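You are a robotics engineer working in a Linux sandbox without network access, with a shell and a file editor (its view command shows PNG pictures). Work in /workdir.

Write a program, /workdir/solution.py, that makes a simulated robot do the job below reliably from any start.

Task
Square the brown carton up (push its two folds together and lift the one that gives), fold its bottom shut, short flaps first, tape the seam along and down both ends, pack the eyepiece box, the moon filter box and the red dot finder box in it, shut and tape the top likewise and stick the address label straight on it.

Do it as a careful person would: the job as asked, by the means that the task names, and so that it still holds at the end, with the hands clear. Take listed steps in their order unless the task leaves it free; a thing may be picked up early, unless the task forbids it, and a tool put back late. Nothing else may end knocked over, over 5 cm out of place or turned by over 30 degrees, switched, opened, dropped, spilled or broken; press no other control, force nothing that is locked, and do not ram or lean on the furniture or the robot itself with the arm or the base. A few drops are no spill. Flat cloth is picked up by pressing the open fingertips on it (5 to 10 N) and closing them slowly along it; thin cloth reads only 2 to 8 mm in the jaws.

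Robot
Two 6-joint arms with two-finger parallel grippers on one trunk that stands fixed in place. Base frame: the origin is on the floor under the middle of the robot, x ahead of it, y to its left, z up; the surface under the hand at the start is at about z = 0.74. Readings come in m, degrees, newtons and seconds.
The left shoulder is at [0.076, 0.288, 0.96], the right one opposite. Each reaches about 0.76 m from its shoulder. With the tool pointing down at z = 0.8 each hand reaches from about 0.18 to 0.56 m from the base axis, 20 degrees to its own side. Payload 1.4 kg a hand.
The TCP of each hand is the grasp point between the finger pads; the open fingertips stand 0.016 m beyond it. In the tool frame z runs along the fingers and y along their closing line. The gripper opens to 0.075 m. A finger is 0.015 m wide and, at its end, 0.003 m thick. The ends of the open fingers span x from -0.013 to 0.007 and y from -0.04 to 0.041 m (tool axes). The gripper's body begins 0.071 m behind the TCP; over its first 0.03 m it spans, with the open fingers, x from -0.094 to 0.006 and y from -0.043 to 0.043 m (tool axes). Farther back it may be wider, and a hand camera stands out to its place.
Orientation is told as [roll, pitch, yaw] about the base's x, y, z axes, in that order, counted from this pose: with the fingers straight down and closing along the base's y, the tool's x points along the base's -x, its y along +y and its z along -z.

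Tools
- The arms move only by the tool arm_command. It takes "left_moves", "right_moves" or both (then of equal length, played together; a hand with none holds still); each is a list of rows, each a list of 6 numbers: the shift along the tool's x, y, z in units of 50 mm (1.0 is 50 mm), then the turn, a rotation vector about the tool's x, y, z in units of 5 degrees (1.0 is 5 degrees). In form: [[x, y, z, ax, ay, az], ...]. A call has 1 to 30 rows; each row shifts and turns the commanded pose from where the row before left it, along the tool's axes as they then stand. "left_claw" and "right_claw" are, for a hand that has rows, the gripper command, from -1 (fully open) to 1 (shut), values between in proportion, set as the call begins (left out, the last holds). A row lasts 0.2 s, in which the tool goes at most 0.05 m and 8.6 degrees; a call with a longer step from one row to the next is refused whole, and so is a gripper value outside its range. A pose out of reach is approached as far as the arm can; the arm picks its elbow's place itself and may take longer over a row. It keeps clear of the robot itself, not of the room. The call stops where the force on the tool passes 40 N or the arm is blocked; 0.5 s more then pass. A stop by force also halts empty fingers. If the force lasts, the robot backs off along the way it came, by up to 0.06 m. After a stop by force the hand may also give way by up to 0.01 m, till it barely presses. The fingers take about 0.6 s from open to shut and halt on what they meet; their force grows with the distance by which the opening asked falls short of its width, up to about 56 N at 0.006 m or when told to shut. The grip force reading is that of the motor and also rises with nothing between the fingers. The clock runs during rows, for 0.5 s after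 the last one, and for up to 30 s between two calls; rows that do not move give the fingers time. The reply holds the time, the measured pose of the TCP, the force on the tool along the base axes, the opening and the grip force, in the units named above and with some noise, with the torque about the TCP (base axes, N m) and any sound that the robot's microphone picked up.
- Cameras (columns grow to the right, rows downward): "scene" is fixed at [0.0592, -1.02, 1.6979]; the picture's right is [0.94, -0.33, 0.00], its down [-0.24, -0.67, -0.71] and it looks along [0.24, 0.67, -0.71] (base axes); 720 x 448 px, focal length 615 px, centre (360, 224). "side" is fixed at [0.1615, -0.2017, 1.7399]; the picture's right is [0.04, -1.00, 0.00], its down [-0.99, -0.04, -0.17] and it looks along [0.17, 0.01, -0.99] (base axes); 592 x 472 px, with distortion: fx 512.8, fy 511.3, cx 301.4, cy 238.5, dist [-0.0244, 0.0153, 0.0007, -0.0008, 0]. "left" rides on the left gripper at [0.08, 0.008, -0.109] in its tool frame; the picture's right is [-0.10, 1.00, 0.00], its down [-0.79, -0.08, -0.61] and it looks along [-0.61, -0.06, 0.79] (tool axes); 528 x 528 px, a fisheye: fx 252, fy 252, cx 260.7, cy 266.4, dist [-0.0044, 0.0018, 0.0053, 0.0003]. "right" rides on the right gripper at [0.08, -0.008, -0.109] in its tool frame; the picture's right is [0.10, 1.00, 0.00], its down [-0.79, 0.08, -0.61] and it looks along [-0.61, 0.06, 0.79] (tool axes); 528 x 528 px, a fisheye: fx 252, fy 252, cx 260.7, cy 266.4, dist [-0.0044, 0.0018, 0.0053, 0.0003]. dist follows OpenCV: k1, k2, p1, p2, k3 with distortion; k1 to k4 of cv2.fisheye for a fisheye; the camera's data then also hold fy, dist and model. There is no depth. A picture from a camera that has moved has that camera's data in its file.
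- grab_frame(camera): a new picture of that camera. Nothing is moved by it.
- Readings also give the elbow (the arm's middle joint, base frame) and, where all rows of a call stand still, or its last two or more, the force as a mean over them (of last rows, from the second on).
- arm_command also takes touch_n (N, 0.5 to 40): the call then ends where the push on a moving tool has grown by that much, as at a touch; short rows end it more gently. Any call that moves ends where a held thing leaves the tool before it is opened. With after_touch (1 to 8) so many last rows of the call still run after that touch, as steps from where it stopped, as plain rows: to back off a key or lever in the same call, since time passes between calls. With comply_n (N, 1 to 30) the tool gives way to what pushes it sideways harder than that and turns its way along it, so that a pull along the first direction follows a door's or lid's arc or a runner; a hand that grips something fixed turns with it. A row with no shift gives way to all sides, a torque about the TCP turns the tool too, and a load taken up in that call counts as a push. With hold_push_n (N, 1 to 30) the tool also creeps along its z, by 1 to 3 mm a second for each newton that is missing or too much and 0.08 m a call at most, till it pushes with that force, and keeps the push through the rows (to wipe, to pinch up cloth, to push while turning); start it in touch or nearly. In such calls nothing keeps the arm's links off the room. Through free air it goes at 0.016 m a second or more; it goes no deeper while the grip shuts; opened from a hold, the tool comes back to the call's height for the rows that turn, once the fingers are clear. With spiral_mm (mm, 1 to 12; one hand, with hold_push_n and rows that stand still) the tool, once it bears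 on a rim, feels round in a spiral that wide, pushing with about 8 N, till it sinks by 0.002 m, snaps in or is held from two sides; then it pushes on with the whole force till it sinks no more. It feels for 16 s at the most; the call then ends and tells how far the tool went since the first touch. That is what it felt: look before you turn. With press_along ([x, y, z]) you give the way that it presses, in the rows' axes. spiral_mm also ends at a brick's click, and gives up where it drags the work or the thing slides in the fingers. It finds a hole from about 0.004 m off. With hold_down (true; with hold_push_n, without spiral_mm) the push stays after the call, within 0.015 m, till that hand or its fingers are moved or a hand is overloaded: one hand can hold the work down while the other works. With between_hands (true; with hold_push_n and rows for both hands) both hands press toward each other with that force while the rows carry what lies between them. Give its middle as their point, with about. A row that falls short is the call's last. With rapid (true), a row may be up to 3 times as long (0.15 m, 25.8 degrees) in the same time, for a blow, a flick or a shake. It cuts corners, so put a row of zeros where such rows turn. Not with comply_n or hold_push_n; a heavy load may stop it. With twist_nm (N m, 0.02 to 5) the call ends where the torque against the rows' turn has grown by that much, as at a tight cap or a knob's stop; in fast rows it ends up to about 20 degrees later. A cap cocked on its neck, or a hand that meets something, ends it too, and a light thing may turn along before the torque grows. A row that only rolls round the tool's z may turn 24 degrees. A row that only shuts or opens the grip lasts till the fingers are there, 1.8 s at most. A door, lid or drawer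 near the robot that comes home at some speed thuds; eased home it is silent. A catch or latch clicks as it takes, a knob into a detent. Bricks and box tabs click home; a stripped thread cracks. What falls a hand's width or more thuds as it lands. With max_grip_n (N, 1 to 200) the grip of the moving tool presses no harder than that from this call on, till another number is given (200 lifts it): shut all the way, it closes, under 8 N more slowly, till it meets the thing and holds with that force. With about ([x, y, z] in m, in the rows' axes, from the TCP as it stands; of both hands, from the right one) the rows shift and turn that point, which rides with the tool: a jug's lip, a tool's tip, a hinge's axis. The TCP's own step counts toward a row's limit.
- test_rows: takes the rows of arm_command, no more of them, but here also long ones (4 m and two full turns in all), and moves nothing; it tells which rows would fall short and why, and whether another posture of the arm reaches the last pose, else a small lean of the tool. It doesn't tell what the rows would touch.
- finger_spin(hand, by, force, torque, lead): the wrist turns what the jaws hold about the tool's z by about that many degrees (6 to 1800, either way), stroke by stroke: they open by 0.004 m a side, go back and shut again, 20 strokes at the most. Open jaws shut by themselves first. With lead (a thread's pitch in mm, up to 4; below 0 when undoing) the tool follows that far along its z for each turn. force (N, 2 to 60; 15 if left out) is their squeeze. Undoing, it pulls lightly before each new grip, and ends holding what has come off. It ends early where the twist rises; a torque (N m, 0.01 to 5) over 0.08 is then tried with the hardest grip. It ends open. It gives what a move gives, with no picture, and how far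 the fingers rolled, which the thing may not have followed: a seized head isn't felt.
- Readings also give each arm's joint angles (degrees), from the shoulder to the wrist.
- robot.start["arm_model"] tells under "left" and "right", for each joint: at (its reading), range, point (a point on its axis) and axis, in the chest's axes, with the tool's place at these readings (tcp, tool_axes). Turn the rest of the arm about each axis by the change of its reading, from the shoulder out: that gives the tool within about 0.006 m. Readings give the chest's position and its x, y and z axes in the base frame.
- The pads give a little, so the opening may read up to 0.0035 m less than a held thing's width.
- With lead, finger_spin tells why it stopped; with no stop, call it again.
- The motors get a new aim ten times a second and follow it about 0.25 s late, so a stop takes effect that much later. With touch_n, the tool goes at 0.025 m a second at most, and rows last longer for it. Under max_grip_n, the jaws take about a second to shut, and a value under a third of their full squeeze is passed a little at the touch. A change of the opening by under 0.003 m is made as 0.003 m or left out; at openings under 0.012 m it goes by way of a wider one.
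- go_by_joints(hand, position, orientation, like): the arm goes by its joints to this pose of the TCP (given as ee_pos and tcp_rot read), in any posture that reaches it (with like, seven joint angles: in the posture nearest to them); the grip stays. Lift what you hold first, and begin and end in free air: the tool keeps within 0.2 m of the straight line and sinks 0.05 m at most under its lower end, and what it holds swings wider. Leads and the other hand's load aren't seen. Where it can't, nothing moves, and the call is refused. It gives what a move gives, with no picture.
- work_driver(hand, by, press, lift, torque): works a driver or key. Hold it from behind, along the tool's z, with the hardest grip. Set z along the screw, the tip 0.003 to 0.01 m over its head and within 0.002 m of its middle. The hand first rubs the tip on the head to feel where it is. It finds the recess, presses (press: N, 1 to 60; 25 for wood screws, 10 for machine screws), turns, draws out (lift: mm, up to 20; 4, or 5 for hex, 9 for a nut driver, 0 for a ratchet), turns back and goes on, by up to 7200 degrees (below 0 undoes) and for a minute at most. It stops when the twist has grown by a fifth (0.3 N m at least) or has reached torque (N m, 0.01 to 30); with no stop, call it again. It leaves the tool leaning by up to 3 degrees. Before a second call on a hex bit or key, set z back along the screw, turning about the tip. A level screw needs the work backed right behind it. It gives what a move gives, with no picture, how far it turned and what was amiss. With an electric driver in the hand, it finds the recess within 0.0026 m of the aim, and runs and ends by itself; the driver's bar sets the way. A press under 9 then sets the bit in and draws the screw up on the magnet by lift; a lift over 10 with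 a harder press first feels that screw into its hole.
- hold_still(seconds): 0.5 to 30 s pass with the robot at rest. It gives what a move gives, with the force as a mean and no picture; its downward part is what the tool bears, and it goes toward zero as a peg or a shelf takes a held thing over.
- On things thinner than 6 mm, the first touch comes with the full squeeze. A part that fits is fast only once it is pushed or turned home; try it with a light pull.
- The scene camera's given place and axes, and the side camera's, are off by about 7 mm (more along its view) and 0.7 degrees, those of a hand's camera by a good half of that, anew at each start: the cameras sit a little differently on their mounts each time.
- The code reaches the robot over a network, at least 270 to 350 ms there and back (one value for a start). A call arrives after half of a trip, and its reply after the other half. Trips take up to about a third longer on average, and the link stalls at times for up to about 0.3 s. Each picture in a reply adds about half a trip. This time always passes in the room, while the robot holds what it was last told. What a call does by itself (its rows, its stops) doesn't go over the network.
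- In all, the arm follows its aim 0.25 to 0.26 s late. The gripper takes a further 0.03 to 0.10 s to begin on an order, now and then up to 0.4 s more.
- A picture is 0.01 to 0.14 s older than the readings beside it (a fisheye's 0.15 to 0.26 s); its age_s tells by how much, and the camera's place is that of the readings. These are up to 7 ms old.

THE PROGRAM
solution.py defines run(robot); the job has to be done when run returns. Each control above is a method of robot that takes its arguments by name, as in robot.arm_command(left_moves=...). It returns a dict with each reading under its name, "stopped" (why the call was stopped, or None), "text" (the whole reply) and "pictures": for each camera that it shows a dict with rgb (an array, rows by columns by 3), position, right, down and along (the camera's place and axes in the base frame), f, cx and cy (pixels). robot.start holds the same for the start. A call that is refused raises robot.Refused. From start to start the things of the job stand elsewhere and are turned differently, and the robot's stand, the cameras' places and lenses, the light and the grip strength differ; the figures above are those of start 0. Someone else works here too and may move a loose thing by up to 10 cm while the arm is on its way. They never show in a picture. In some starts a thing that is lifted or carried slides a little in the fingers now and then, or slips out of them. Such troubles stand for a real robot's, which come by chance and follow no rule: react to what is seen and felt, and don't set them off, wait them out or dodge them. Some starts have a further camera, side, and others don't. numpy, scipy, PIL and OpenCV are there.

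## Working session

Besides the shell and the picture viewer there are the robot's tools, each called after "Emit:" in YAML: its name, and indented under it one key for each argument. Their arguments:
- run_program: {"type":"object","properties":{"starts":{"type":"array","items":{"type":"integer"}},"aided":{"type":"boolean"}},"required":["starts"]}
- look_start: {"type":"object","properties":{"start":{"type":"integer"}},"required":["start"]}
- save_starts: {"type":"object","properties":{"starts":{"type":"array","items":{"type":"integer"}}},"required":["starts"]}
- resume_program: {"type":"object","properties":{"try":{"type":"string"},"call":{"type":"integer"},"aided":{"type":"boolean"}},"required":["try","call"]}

Start 0 reads:
time: 0.0
left_ee_pos: [0.3228, 0.0831, 0.9574]
left_tcp_rot: [-0.7, -0.1, -0.3]
left_force: [0.2, 0.4, -0.3]
left_moment: [0.04, -0.03, -0.04]
left_grip_width: 0.075
left_finger_force: 0.0
left_joint angles: [35.0, 22.6, 0.0, 82.5, 74.4, 89.5, 34.8]
left_elbow: [0.1589, 0.2301, 1.204]
right_ee_pos: [0.3082, -0.2455, 0.9561]
right_tcp_rot: [0.5, -0.1, 0.1]
right_force: [0.0, 0.0, 0.2]
right_moment: [-0.02, 0.01, -0.02]
right_grip_width: 0.075
right_finger_force: 0.1
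right_joint angles: [10.3, 5.6, 0.0, 104.1, 70.1, 89.5, 10.3]
right_elbow: [0.1051, -0.2919, 1.223]
chest position: [0.0001, 0.0001, 0.9599]
chest axes: [[1.0, 0.0, 0.0], [0.0, 1.0, 0.0], [0.0, 0.0, 1.0]]
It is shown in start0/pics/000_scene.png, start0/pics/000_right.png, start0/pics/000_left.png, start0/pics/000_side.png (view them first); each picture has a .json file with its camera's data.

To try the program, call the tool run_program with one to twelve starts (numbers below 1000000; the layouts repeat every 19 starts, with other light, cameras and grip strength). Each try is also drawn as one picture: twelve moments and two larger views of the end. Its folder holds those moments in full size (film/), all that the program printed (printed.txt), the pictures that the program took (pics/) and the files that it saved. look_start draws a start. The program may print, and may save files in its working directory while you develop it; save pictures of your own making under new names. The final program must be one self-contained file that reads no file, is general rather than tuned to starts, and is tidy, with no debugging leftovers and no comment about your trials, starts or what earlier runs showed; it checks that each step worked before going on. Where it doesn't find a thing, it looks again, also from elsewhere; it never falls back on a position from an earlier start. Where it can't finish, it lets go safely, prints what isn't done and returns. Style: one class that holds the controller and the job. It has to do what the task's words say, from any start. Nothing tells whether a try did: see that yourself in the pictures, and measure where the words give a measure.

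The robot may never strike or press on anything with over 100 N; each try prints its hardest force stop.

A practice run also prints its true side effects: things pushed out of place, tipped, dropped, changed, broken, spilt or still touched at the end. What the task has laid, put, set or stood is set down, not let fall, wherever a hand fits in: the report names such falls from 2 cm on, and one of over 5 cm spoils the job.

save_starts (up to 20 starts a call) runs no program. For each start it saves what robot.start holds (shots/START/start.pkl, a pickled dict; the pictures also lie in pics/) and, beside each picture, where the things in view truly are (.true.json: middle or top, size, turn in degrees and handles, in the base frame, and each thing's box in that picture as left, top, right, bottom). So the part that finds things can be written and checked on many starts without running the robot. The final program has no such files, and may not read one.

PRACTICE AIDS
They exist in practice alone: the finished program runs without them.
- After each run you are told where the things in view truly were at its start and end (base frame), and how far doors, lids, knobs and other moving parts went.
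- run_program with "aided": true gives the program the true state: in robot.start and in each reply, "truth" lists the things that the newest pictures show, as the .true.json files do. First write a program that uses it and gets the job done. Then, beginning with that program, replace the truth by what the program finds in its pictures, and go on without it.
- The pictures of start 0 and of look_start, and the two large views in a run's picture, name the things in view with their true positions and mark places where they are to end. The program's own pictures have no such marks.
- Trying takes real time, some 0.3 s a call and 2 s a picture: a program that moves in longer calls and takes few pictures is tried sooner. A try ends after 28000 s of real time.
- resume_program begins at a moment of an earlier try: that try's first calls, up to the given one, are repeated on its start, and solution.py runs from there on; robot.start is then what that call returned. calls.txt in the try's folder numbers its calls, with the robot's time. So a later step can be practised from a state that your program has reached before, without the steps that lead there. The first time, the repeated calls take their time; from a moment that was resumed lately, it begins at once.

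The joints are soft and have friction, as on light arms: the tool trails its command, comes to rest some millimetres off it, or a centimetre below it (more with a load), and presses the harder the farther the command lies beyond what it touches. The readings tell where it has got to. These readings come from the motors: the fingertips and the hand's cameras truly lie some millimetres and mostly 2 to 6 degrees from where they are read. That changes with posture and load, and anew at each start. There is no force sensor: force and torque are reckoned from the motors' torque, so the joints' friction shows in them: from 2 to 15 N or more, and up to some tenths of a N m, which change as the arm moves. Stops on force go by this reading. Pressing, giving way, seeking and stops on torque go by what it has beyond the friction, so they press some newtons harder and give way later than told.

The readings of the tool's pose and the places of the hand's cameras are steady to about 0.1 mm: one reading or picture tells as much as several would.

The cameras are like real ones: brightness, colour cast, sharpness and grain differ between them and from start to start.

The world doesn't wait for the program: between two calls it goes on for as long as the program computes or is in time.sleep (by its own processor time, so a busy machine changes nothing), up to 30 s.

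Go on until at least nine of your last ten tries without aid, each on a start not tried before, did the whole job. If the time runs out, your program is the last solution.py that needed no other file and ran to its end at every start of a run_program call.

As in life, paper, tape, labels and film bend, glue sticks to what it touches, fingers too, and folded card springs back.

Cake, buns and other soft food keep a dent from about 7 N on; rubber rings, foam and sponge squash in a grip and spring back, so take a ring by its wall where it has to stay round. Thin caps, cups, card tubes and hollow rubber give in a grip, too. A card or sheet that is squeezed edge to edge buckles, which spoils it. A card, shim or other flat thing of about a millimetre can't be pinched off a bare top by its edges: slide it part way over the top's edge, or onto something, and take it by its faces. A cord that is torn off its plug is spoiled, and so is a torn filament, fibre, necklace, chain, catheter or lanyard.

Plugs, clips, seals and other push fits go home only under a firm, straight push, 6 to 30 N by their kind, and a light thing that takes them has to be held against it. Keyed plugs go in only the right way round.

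```bash
cd /workdir; ls -laR . | head -60; nproc; free -g; python3 -V
```

```text
.:
total 16
drwxr-xr-x  4 agent agent 4096 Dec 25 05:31 .
drwxr-xr-x 22 root  root  4096 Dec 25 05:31 ..
drwxr-xr-x  2 agent agent 4096 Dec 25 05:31 pics
drwxr-xr-x  3 agent agent 4096 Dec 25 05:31 start0

./pics:
total 8
drwxr-xr-x 2 agent agent 4096 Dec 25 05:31 .
drwxr-xr-x 4 agent agent 4096 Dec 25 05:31 ..

./start0:
total 12
drwxr-xr-x 3 agent agent 4096 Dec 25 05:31 .
drwxr-xr-x 4 agent agent 4096 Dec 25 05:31 ..
drwxr-xr-x 2 agent agent 4096 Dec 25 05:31 pics

./start0/pics:
total 1644
drwxr-xr-x 2 agent agent   4096 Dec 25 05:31 .
drwxr-xr-x 3 agent agent   4096 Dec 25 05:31 ..
-rw-r--r-- 1 agent agent    273 Jan  1  1970 000_left.json
-rw-r--r-- 1 agent agent 396302 Jan  1  1970 000_left.png
-rw-r--r-- 1 agent agent    275 Jan  1  1970 000_right.json
-rw-r--r-- 1 agent agent 392074 Jan  1  1970 000_right.png
-rw-r--r-- 1 agent agent    195 Jan  1  1970 000_scene.json
-rw-r--r-- 1 agent agent 514808 Jan  1  1970 000_scene.png
-rw-r--r-- 1 agent agent    277 Jan  1  1970 000_side.json
-rw-r--r-- 1 agent agent 349027 Jan  1  1970 000_side.png
2
               total        used        free      shared  buff/cache   available
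Mem:               3           0           3           0           0           3
Swap:              0           0           0
Python 3.13.15
```

View /workdir/start0/pics/000_scene.png

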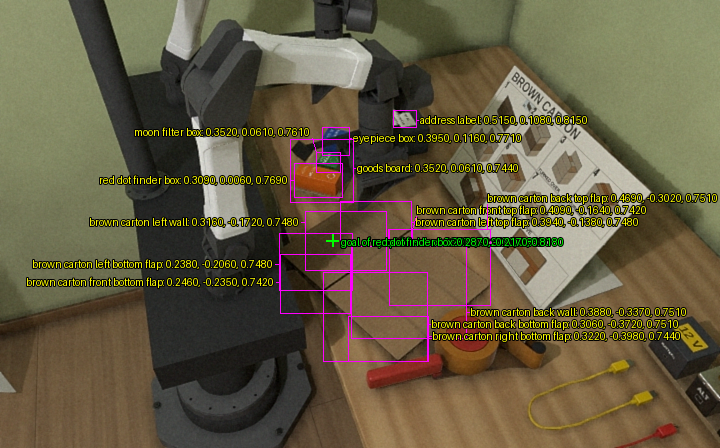

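View /workdir/start0/pics/000_side.png

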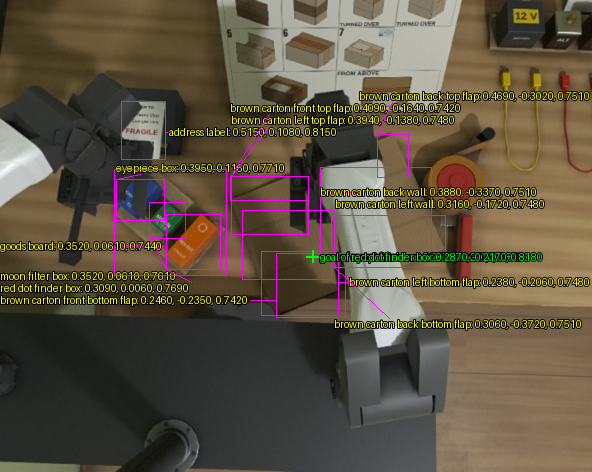

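View /workdir/start0/pics/000_left.png

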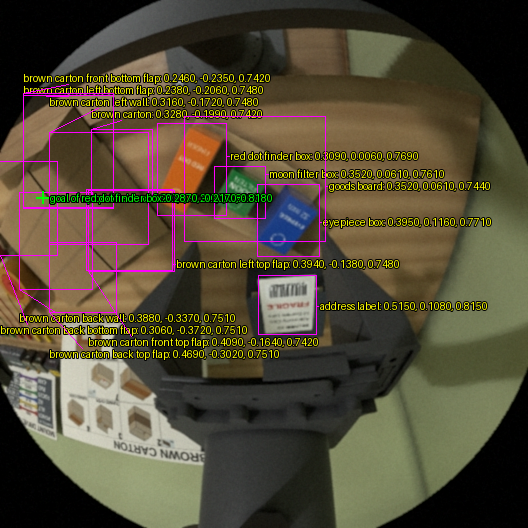

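View /workdir/start0/pics/000_right.png

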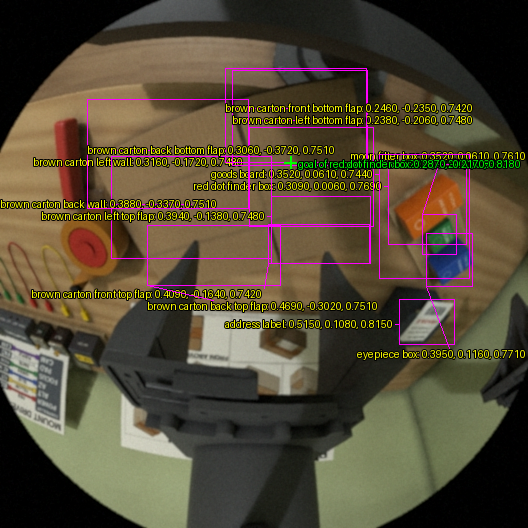

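Emit:
save_starts:
  starts: [0,1,2,3,4,5,6,7,8,9,10,11,12,13,14,15,16,17,18]

```text
shots/0: start.pkl, pics/000_scene.true.json, pics/000_right.true.json, pics/000_left.true.json, pics/000_side.true.json
shots/1: start.pkl, pics/000_scene.true.json, pics/000_right.true.json, pics/000_left.true.json, pics/000_side.true.json
shots/2: start.pkl, pics/000_scene.true.json, pics/000_right.true.json, pics/000_left.true.json, pics/000_side.true.json
shots/3: start.pkl, pics/000_scene.true.json, pics/000_right.true.json, pics/000_left.true.json, pics/000_side.true.json
shots/4: start.pkl, pics/000_scene.true.json, pics/000_right.true.json, pics/000_left.true.json, pics/000_side.true.json
shots/5: start.pkl, pics/000_scene.true.json, pics/000_right.true.json, pics/000_left.true.json, pics/000_side.true.json
shots/6: start.pkl, pics/000_scene.true.json, pics/000_right.true.json, pics/000_left.true.json, pics/000_side.true.json
shots/7: start.pkl, pics/000_scene.true.json, pics/000_right.true.json, pics/000_left.true.json, pics/000_side.true.json
shots/8: start.pkl, pics/000_scene.true.json, pics/000_right.true.json, pics/000_left.true.json, pics/000_side.true.json
shots/9: start.pkl, pics/000_scene.true.json, pics/000_right.true.json, pics/000_left.true.json, pics/000_side.true.json
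shots/10: start.pkl, pics/000_scene.true.json, pics/000_right.true.json, pics/000_left.true.json, pics/000_side.true.json
shots/11: start.pkl, pics/000_scene.true.json, pics/000_right.true.json, pics/000_left.true.json, pics/000_side.true.json
shots/12: start.pkl, pics/000_scene.true.json, pics/000_right.true.json, pics/000_left.true.json, pics/000_side.true.json
shots/13: start.pkl, pics/000_scene.true.json, pics/000_right.true.json, pics/000_left.true.json, pics/000_side.true.json
shots/14: start.pkl, pics/000_scene.true.json, pics/000_right.true.json, pics/000_left.true.json, pics/000_side.true.json
shots/15: start.pkl, pics/000_scene.true.json, pics/000_right.true.json, pics/000_left.true.json, pics/000_side.true.json
shots/16: start.pkl, pics/000_scene.true.json, pics/000_right.true.json, pics/000_left.true.json, pics/000_side.true.json
shots/17: start.pkl, pics/000_scene.true.json, pics/000_right.true.json, pics/000_left.true.json, pics/000_side.true.json
shots/18: start.pkl, pics/000_scene.true.json, pics/000_right.true.json, pics/000_left.true.json, pics/000_side.true.json
```

```bash
cd /workdir; cat start0/pics/*.json; pip list 2>/dev/null; which gcc g++ cc
```

```text
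{"position": [0.2422, 0.0923, 1.067], "right": [0.1019, 0.9947, -0.0134], "down": [0.785, -0.0721, 0.6152], "along": [0.611, -0.0732, -0.7883], "f": 252.0, "cx": 260.7, "cy": 266.4, "fy": 252.0, "dist": [-0.0044, 0.0018, 0.0053, 0.0003], "model": "fisheye", "age_s": 0.209}{"position": [0.2278, -0.2535, 1.0638], "right": [-0.0989, 0.9951, 0.0076], "down": [0.7857, 0.0734, 0.6142], "along": [0.6105, 0.0668, -0.7891], "f": 252.0, "cx": 260.7, "cy": 266.4, "fy": 252.0, "dist": [-0.0044, 0.0018, 0.0053, 0.0003], "model": "fisheye", "age_s": 0.186}{"position": [0.0592, -1.02, 1.6979], "right": [0.9429, -0.3331, 0.0], "down": [-0.2357, -0.6672, -0.7066], "along": [0.2354, 0.6663, -0.7076], "f": 615.4, "cx": 360.0, "cy": 224.0, "age_s": 0.1}{"position": [0.1615, -0.2017, 1.7399], "right": [0.0363, -0.9993, 0.0], "down": [-0.9853, -0.0358, -0.1668], "along": [0.1667, 0.0061, -0.986], "f": 512.8, "cx": 301.4, "cy": 238.5, "fy": 511.3, "dist": [-0.0244, 0.0153, 0.0007, -0.0008, 0], "model": "radial", "age_s": 0.099}which: no gcc in (/usr/local/sbin:/usr/local/bin:/usr/sbin:/usr/bin:/sbin:/bin)
which: no g++ in (/usr/local/sbin:/usr/local/bin:/usr/sbin:/usr/bin:/sbin:/bin)
which: no cc in (/usr/local/sbin:/usr/local/bin:/usr/sbin:/usr/bin:/sbin:/bin)
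```

```bash
cd /workdir; ls shots/0 shots/0/pics; python3 -c "
import pickle, json, numpy, scipy, cv2, PIL
print(numpy.__version__, scipy.__version__, cv2.__version__, PIL.__version__)
s=pickle.load(open('shots/0/start.pkl','rb'))
for k,v in s.items():
    if k=='pictures':
        for c,p in v.items(): print(c,{a:(b.shape if hasattr(b,'shape') else b) for a,b in p.items()})
    else: print(k, v)
"; cat shots/0/pics/000_scene.true.json; python3 -c "help('modules')" 2>/dev/null | tail -80
```

```text
shots/0:
pics
start.pkl

shots/0/pics:
000_left.json
000_left.png
000_left.true.json
000_right.json
000_right.png
000_right.true.json
000_scene.json
000_scene.png
000_scene.true.json
000_side.json
000_side.png
000_side.true.json
2.3.5 1.16.1 4.12.0 12.3.0
stopped None
text time: 0.0
left_ee_pos: [0.3228, 0.0831, 0.9574]
left_tcp_rot: [-0.7, -0.1, -0.3]
left_force: [0.2, 0.4, -0.3]
left_moment: [0.04, -0.03, -0.04]
left_grip_width: 0.075
left_finger_force: 0.0
left_joint angles: [35.0, 22.6, 0.0, 82.5, 74.4, 89.5, 34.8]
left_elbow: [0.1589, 0.2301, 1.204]
right_ee_pos: [0.3082, -0.2455, 0.9561]
right_tcp_rot: [0.5, -0.1, 0.1]
right_force: [0.0, 0.0, 0.2]
right_moment: [-0.02, 0.01, -0.02]
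right_grip_width: 0.075
right_finger_force: 0.1
right_joint angles: [10.3, 5.6, 0.0, 104.1, 70.1, 89.5, 10.3]
right_elbow: [0.1051, -0.2919, 1.223]
chest position: [0.0001, 0.0001, 0.9599]
chest axes: [[1.0, 0.0, 0.0], [0.0, 1.0, 0.0], [0.0, 0.0, 1.0]]
time 0.0
left_ee_pos [0.3228, 0.0831, 0.9574]
left_tcp_rot [-0.7, -0.1, -0.3]
left_force [0.2, 0.4, -0.3]
left_moment [0.04, -0.03, -0.04]
left_grip_width 0.075
left_finger_force 0.0
left_joint angles [35.0, 22.6, 0.0, 82.5, 74.4, 89.5, 34.8]
left_elbow [0.1589, 0.2301, 1.204]
right_ee_pos [0.3082, -0.2455, 0.9561]
right_tcp_rot [0.5, -0.1, 0.1]
right_force [0.0, 0.0, 0.2]
right_moment [-0.02, 0.01, -0.02]
right_grip_width 0.075
right_finger_force 0.1
right_joint angles [10.3, 5.6, 0.0, 104.1, 70.1, 89.5, 10.3]
right_elbow [0.1051, -0.2919, 1.223]
chest position [0.0001, 0.0001, 0.9599]
chest axes [[1.0, 0.0, 0.0], [0.0, 1.0, 0.0], [0.0, 0.0, 1.0]]
scene {'position': (3,), 'right': (3,), 'down': (3,), 'along': (3,), 'f': 615.4, 'cx': 360.0, 'cy': 224.0, 'age_s': 0.1, 'rgb': (448, 720, 3)}
right {'position': (3,), 'right': (3,), 'down': (3,), 'along': (3,), 'f': 252.0, 'cx': 260.7, 'cy': 266.4, 'fy': 252.0, 'dist': (4,), 'model': 'fisheye', 'age_s': 0.186, 'rgb': (528, 528, 3)}
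left {'position': (3,), 'right': (3,), 'down': (3,), 'along': (3,), 'f': 252.0, 'cx': 260.7, 'cy': 266.4, 'fy': 252.0, 'dist': (4,), 'model': 'fisheye', 'age_s': 0.209, 'rgb': (528, 528, 3)}
side {'position': (3,), 'right': (3,), 'down': (3,), 'along': (3,), 'f': 512.8, 'cx': 301.4, 'cy': 238.5, 'fy': 511.3, 'dist': (5,), 'model': 'radial', 'age_s': 0.099, 'rgb': (472, 592, 3)}
arm_model {'left': {'at': [35.05, 22.59, 0.0, 82.52, 74.37, 89.48, 34.8], 'range': [[-148.0, 173.0], [-88.0, 118.0], [0.0, 0.0], [2.0, 175.0], [-88.0, 88.0], [2.0, 178.0], [-118.0, 118.0]], 'point': [[0.06, 0.3, -0.0409], [0.0764, 0.2885, 0.0], [0.0764, 0.2885, 0.0], [0.1594, 0.2303, 0.2438], [0.3658, 0.0855, 0.2378], [0.3987, 0.0624, 0.1642], [0.3665, 0.0846, 0.1285]], 'axis': [[0.0, 0.0, -1.0], [0.5743, 0.8187, 0.0], [0.0, 0.0, 0.0], [0.5743, 0.8187, 0.0], [0.5743, 0.8187, 0.0], [0.8186, -0.5742, 0.0091], [-0.0022, 0.0127, 0.9999]], 'slides': [False, False, False, False, False, False, False], 'tcp': [0.3227, 0.0832, -0.0026], 'tool_axes': [[-1.0, 0.0044, -0.0023], [0.0044, 0.9999, -0.0127], [0.0022, -0.0127, -0.9999]]}, 'right': {'at': [10.35, 5.6, 0.0, 104.12, 70.11, 89.51, 10.27], 'range': [[-148.0, 173.0], [-88.0, 118.0], [0.0, 0.0], [2.0, 175.0], [-88.0, 88.0], [2.0, 178.0], [-118.0, 118.0]], 'point': [[0.06, -0.3, -0.0409], [0.0797, -0.2964, 0.0], [0.0797, -0.2964, 0.0], [0.105, -0.2918, 0.2627], [0.3518, -0.2467, 0.2365], [0.3909, -0.2396, 0.1627], [0.3521, -0.2464, 0.1272]], 'axis': [[0.0, 0.0, 1.0], [-0.1796, 0.9837, 0.0], [0.0, 0.0, 0.0], [-0.1796, 0.9837, 0.0], [-0.1796, 0.9837, 0.0], [-0.9837, -0.1796, -0.003], [0.0014, 0.0089, -1.0]], 'slides': [False, False, False, False, False, False, False], 'tcp': [0.3083, -0.2453, -0.0038], 'tool_axes': [[-1.0, -0.0014, -0.0014], [-0.0014, 1.0,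 0.0089], [0.0014, 0.0089, -1.0]]}}
{"time_s": 0.0, "things": [{"name": "brown carton", "centre": [0.328, -0.199, 0.742], "size": [0.21, 0.101, 0.004], "yaw": -67.0, "tilt": 0, "foot_top_z": [0.74, 0.743]}, {"name": "eyepiece box", "centre": [0.395, 0.116, 0.771], "size": [0.044, 0.075, 0.044], "yaw": -128.0, "tilt": 0, "foot_top_z": [0.749, 0.793], "box": [322, 127, 349, 155]}, {"name": "brown carton inside", "top": [0.287, -0.217, 0.818], "size": [0.198, 0.138], "yaw": -67.0}, {"name": "moon filter box", "centre": [0.352, 0.061, 0.761], "size": [0.045, 0.05, 0.025], "yaw": -128.0, "tilt": 0, "foot_top_z": [0.749, 0.774], "box": [316, 152, 340, 172]}, {"name": "red dot finder box", "centre": [0.309, 0.006, 0.769], "size": [0.04, 0.1, 0.04], "yaw": -128.0, "tilt": 0, "foot_top_z": [0.749, 0.789], "box": [294, 163, 342, 197]}, {"name": "address label", "centre": [0.515, 0.108, 0.815], "size": [0.076, 0.114, 0.0], "yaw": -92.0, "tilt": 0, "foot_top_z": [0.814, 0.816], "box": [393, 110, 416, 127]}, {"name": "goods board", "centre": [0.352, 0.061, 0.744], "size": [0.19, 0.12, 0.009], "yaw": -128.0, "tilt": 0, "foot_top_z": [0.74, 0.749], "box": [290, 139, 353, 202]}, {"name": "brown carton left wall", "centre": [0.316, -0.172, 0.748], "moves": "turns", "axis": [-0.92, -0.4, 0.0], "pivot": [0.346, -0.241, 0.749], "now": 2.0, "shut_open": [90.0, 0.0], "box": [305, 211, 386, 270]}, {"name": "brown carton left bottom flap", "centre": [0.238, -0.206, 0.748], "handles": [[0.22, -0.24, 0.749]], "moves": "turns", "axis": [0.4, -0.92, 0.03], "pivot": [0.273, -0.19, 0.748], "now": 0.0, "shut_open": [90.0, 0.0], "box": [279, 233, 352, 290]}, {"name": "brown carton front bottom flap", "centre": [0.246, -0.235, 0.742], "handles": [[0.206, -0.216, 0.742]], "moves": "turns", "axis": [-0.4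, 0.92, 0.0], "pivot": [0.281, -0.22, 0.742], "now": 0.0, "shut_open": [90.0, 0.0], "box": [280, 254, 350, 313]}, {"name": "brown carton back wall", "centre": [0.388, -0.337, 0.751], "moves": "turns", "axis": [-0.92, -0.4, 0.0], "pivot": [0.429, -0.433, 0.749], "now": 178.0, "shut_open": [90.0, 0.0], "box": [351, 246, 466, 338]}, {"name": "brown carton back bottom flap", "centre": [0.306, -0.372, 0.751], "handles": [[0.292, -0.415, 0.751]], "moves": "turns", "axis": [0.4, -0.92, 0.0], "pivot": [0.341, -0.357, 0.751], "now": 0.0, "shut_open": [90.0, 0.0], "box": [323, 272, 427, 361]}, {"name": "brown carton left top flap", "centre": [0.394, -0.138, 0.748], "handles": [[0.421, -0.126, 0.748]], "moves": "turns", "axis": [-0.4, 0.92, -0.03], "pivot": [0.359, -0.153, 0.748], "now": 0.0, "shut_open": [90.0, 0.0], "box": [340, 201, 411, 246]}, {"name": "brown carton front top flap", "centre": [0.409, -0.164, 0.742], "handles": [[0.437, -0.152, 0.742]], "moves": "turns", "axis": [0.4, -0.92, 0.0], "pivot": [0.374, -0.179, 0.742], "now": 0.0, "shut_open": [90.0, 0.0], "box": [388, 229, 412, 246]}, {"name": "brown carton right bottom flap", "centre": [0.322, -0.398, 0.744], "handles": [[0.285, -0.388, 0.744]], "moves": "turns", "axis": [-0.4, 0.92, -0.03], "pivot": [0.357, -0.383, 0.744], "now": -0.0, "shut_open": [90.0, 0.0], "box": [348, 316, 428, 361]}, {"name": "brown carton back top flap", "centre": [0.469, -0.302, 0.751], "handles": [[0.496, -0.29, 0.751]], "moves": "turns", "axis": [-0.4, 0.92, 0.0], "pivot": [0.434, -0.317, 0.751], "now": 0.0, "shut_open": [90.0, 0.0], "box": [389, 229, 490, 305]}]}__future__          _string             fileinput           resource
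__hello__           _strptime           fnmatch             rlcompleter
__phello__          _struct             fractions           robot_link
_abc                _suggestions        fsspec              runpy
_aix_support        _symtable           ftplib              sched
_android_support    _sysconfig          functools           scipy
_apple_support      _sysconfigdata__linux_x86_64-linux-gnu gc                  secrets
_ast                _testbuffer         genericpath         select
_asyncio            _testcapi           getopt              selectors
_bisect             _testclinic         getpass             shelve
_blake2             _testclinic_limited gettext             shlex
_bz2                _testexternalinspection glfw                shutil
_codecs             _testimportmultiple glob                signal
_codecs_cn          _testinternalcapi   graphlib            site
_codecs_hk          _testlimitedcapi    grp                 smtplib
_codecs_iso2022     _testmultiphase     gzip                socket
_codecs_jp          _testsinglephase    hashlib             socketserver
_codecs_kr          _thread             heapq               sqlite3
_codecs_tw          _threading_local    hmac                sre_compile
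_collections        _tokenize           html                sre_constants
_collections_abc    _tracemalloc        http                sre_parse
_colorize           _typing             idlelib             ssl
_compat_pickle      _uuid               imaplib             stat
_compression        _warnings           importlib           statistics
_contextvars        _weakref            importlib_resources string
_csv                _weakrefset         inspect             stringprep
_ctypes             _xxtestfuzz         io                  struct
_ctypes_test        _zoneinfo           ipaddress           subprocess
_curses             abc                 itertools           symtable
_curses_panel       absl                json                sys
_datetime           antigravity         keyword             sysconfig
_dbm                argparse            linecache           syslog
_decimal            array               locale              tabnanny
_elementtree        ast                 logging             tarfile
_functools          asyncio             lzma                tempfile
_gdbm               atexit              mailbox             termios
_hashlib            base64              marshal             test
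_heapq              bdb                 math                textwrap
_imp                binascii            mimetypes           this
_interpchannels     bisect              mmap                threading
_interpqueues       builtins            modulefinder        time
_interpreters       bz2                 mujoco              timeit
_io                 cProfile            multiprocessing     tkinter
_ios_support        calendar            netrc               token
_json               cmath               ntpath              tokenize
_locale             cmd                 nturl2path          tomllib
_lsprof             code                numbers             trace
_lzma               codecs              numpy               traceback
_markupbase         codeop              opcode              tracemalloc
_md5                collections         operator            tty
_multibytecodec     colorsys            optparse            turtle
_multiprocessing    compileall          os                  turtledemo
_opcode             concurrent          pathlib             types
_opcode_metadata    configparser        pdb                 typing
_operator           contextlib          pickle              typing_extensions
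_osx_support        contextvars         pickletools         unicodedata
_pickle             copy                pkgutil             unittest
_posixshmem         copyreg             platform            urllib
_posixsubprocess    csv                 plistlib            uuid
_py_abc             ctypes              poplib              venv
_pydatetime         curses              posix               warnings
_pydecimal          cv2                 posixpath           wave
_pyio               dataclasses         pprint              weakref
_pylong             datetime            profile             webbrowser
_pyrepl             dbm                 pstats              wsgiref
_queue              decimal             pty                 xml
_random             difflib             pwd                 xmlrpc
_sha1               dis                 py_compile          xxlimited
_sha2               doctest             pyclbr              xxlimited_35
_sha3               email               pydoc               xxsubtype
_signal             encodings           pydoc_data          zipapp
_sitebuiltins       ensurepip           pyexpat             zipfile
_socket             enum                queue               zipimport
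_sqlite3            errno               quopri              zipp
_sre                etils               random              zlib
_ssl                faulthandler        re                  zoneinfo

Enter any module name to get more help.  Or, type "modules spam" to search
for modules whose name or summary contain the string "spam".
```

```bash
cd /workdir; mkdir -p v tools; cat > tools/up.py <<'E'
import sys, cv2
# usage: up.py in out scale [x0 y0 x1 y1]
im=cv2.imread(sys.argv[1]); s=float(sys.argv[3])
if len(sys.argv)>4:
    x0,y0,x1,y1=map(int,sys.argv[4:8]); im=im[y0:y1,x0:x1]
cv2.imwrite(sys.argv[2], cv2.resize(im,None,fx=s,fy=s,interpolation=cv2.INTER_CUBIC))
E
python3 tools/up.py shots/0/pics/000_scene.png v/a.png 3 260 50 680 420
python3 - <<'E'
import pickle, json
for i in range(19):
    s=pickle.load(open(f'/workdir/shots/{i}/start.pkl','rb'))
    print(i, {c:(p['rgb'].shape[:2], [round(float(x),2) for x in p['position']]) for c,p in s['pictures'].items() if c in('scene','side')}, s['left_ee_pos'], s['right_ee_pos'], s['chest position'])
E
```

```text
0 {'scene': ((448, 720), [0.06, -1.02, 1.7]), 'side': ((472, 592), [0.16, -0.2, 1.74])} [0.3228, 0.0831, 0.9574] [0.3082, -0.2455, 0.9561] [0.0001, 0.0001, 0.9599]
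1 {'scene': ((448, 720), [0.11, -0.74, 1.42]), 'side': ((472, 592), [0.3, 0.01, 1.72])} [0.2673, 0.0536, 0.9578] [0.3433, -0.1933, 0.956] [-0.0001, -0.0001, 0.9599]
2 {'scene': ((448, 720), [0.11, -0.66, 1.39]), 'side': ((472, 592), [0.18, 0.03, 2.1])} [0.3652, 0.2396, 0.9565] [0.3252, -0.0797, 0.9564] [0.0, -0.0, 0.9598]
3 {'scene': ((448, 720), [0.22, -0.55, 1.54]), 'side': ((472, 592), [0.01, -0.04, 2.04])} [0.3515, 0.1791, 0.9563] [0.3242, -0.084, 0.9565] [-0.0, -0.0003, 0.9599]
4 {'scene': ((448, 720), [0.63, -0.97, 1.64]), 'side': ((472, 592), [0.16, -0.26, 1.72])} [0.3351, 0.2114, 0.9563] [0.3175, -0.1058, 0.9565] [0.0001, -0.0001, 0.96]
5 {'scene': ((448, 720), [0.47, -0.98, 1.71]), 'side': ((472, 592), [0.06, -0.41, 2.03])} [0.3116, 0.1242, 0.9625] [0.2979, -0.1504, 1.025] [-0.0001, 0.0, 0.9599]
6 {'scene': ((448, 720), [0.18, -0.77, 1.4]), 'side': ((472, 592), [0.19, -0.04, 1.71])} [0.2658, 0.0699, 1.0081] [0.3337, -0.2093, 0.9563] [0.0001, -0.0, 0.9602]
7 {'scene': ((448, 720), [0.65, -0.55, 1.59]), 'side': ((472, 592), [0.06, -0.85, 1.71])} [0.2912, 0.1613, 0.9794] [0.3158, -0.1028, 0.9568] [0.0001, -0.0001, 0.9599]
8 {'scene': ((448, 720), [0.24, -0.8, 1.36]), 'side': ((472, 592), [0.06, -0.44, 2.02])} [0.305, 0.1356, 1.0157] [0.2517, -0.1007, 1.0074] [0.0002, 0.0, 0.96]
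9 {'scene': ((448, 720), [-0.01, -0.73, 1.33]), 'side': ((472, 592), [0.16, -0.09, 1.76])} [0.3147, 0.1144, 0.9567] [0.31, -0.1204, 0.9888] [0.0001, 0.0001, 0.96]
10 {'scene': ((448, 720), [0.09, -0.75, 1.35]), 'side': ((472, 592), [0.64, -0.1, 1.73])} [0.3138, 0.1202, 0.9563] [0.3045, -0.139, 0.957] [-0.0001, -0.0001, 0.9601]
11 {'scene': ((448, 720), [0.4, -0.63, 1.52]), 'side': ((472, 592), [0.24, 0.0, 1.74])} [0.28, 0.1814, 1.0011] [0.2496, -0.1057, 1.0207] [0.0001, 0.0001, 0.9601]
12 {'scene': ((448, 720), [0.38, -0.61, 1.54]), 'side': ((472, 592), [0.17, 0.29, 1.77])} [0.2471, 0.4796, 1.0049] [0.2589, -0.0841, 0.9917] [-0.0002, 0.0001, 0.9598]
13 {'scene': ((448, 720), [0.17, -0.61, 1.57]), 'side': ((472, 592), [0.65, 0.13, 1.73])} [0.2507, 0.1109, 1.023] [0.3032, -0.1389, 0.9951] [0.0001, -0.0002, 0.9599]
14 {'scene': ((448, 720), [0.15, -0.71, 1.42]), 'side': ((472, 592), [0.2, -0.51, 2.0])} [0.2512, 0.1072, 1.0185] [0.3155, -0.1064, 0.9563] [0.0002, -0.0, 0.9601]
15 {'scene': ((448, 720), [0.2, -0.78, 1.4]), 'side': ((472, 592), [0.11, 0.12, 1.69])} [0.2716, 0.0394, 0.9572] [0.2837, -0.1756, 1.0261] [-0.0001, 0.0001, 0.96]
16 {'scene': ((448, 720), [0.25, -0.62, 1.52]), 'side': ((472, 592), [0.64, 0.22, 1.74])} [0.3193, 0.2308, 1.0212] [0.2571, -0.0869, 0.9969] [-0.0, 0.0002, 0.9599]
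17 {'scene': ((448, 720), [0.04, -0.76, 1.35]), 'side': ((472, 592), [0.1, 0.07, 1.68])} [0.318, 0.0961, 0.9575] [0.326, -0.2217, 1.0085] [0.0001, 0.0002, 0.9601]
18 {'scene': ((448, 720), [0.1, -0.74, 1.37]), 'side': ((472, 592), [0.27, 0.19, 2.09])} [0.256, 0.0921, 1.0098] [0.3063, -0.13, 0.9558] [0.0001, 0.0001, 0.9599]
```

View /workdir/v/a.png

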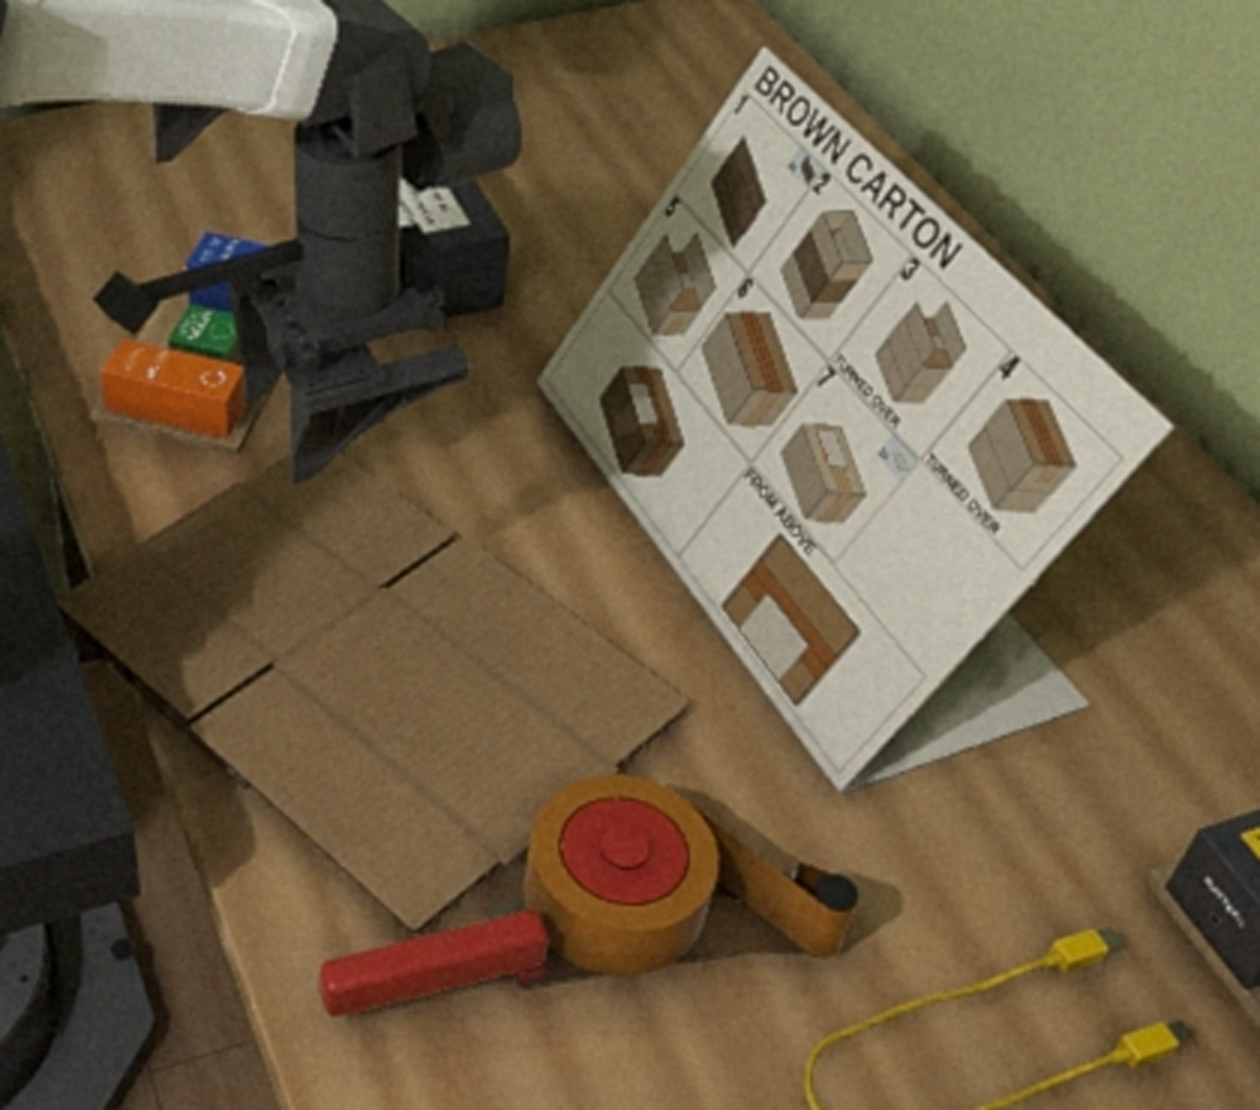

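```bash
cd /workdir; python3 - <<'E'
import cv2, numpy as np
for k,ids in enumerate([range(1,7),range(7,13),range(13,19)]):
    ims=[]
    for i in ids:
        im=cv2.imread(f'shots/{i}/pics/000_scene.png'); cv2.putText(im,str(i),(10,30),0,1,(0,255,255),2); ims.append(im)
    cv2.imwrite(f'v/sc{k}.png', np.vstack([np.hstack(ims[j:j+2]) for j in (0,2,4)]))
E
```

```text
(no output)
```

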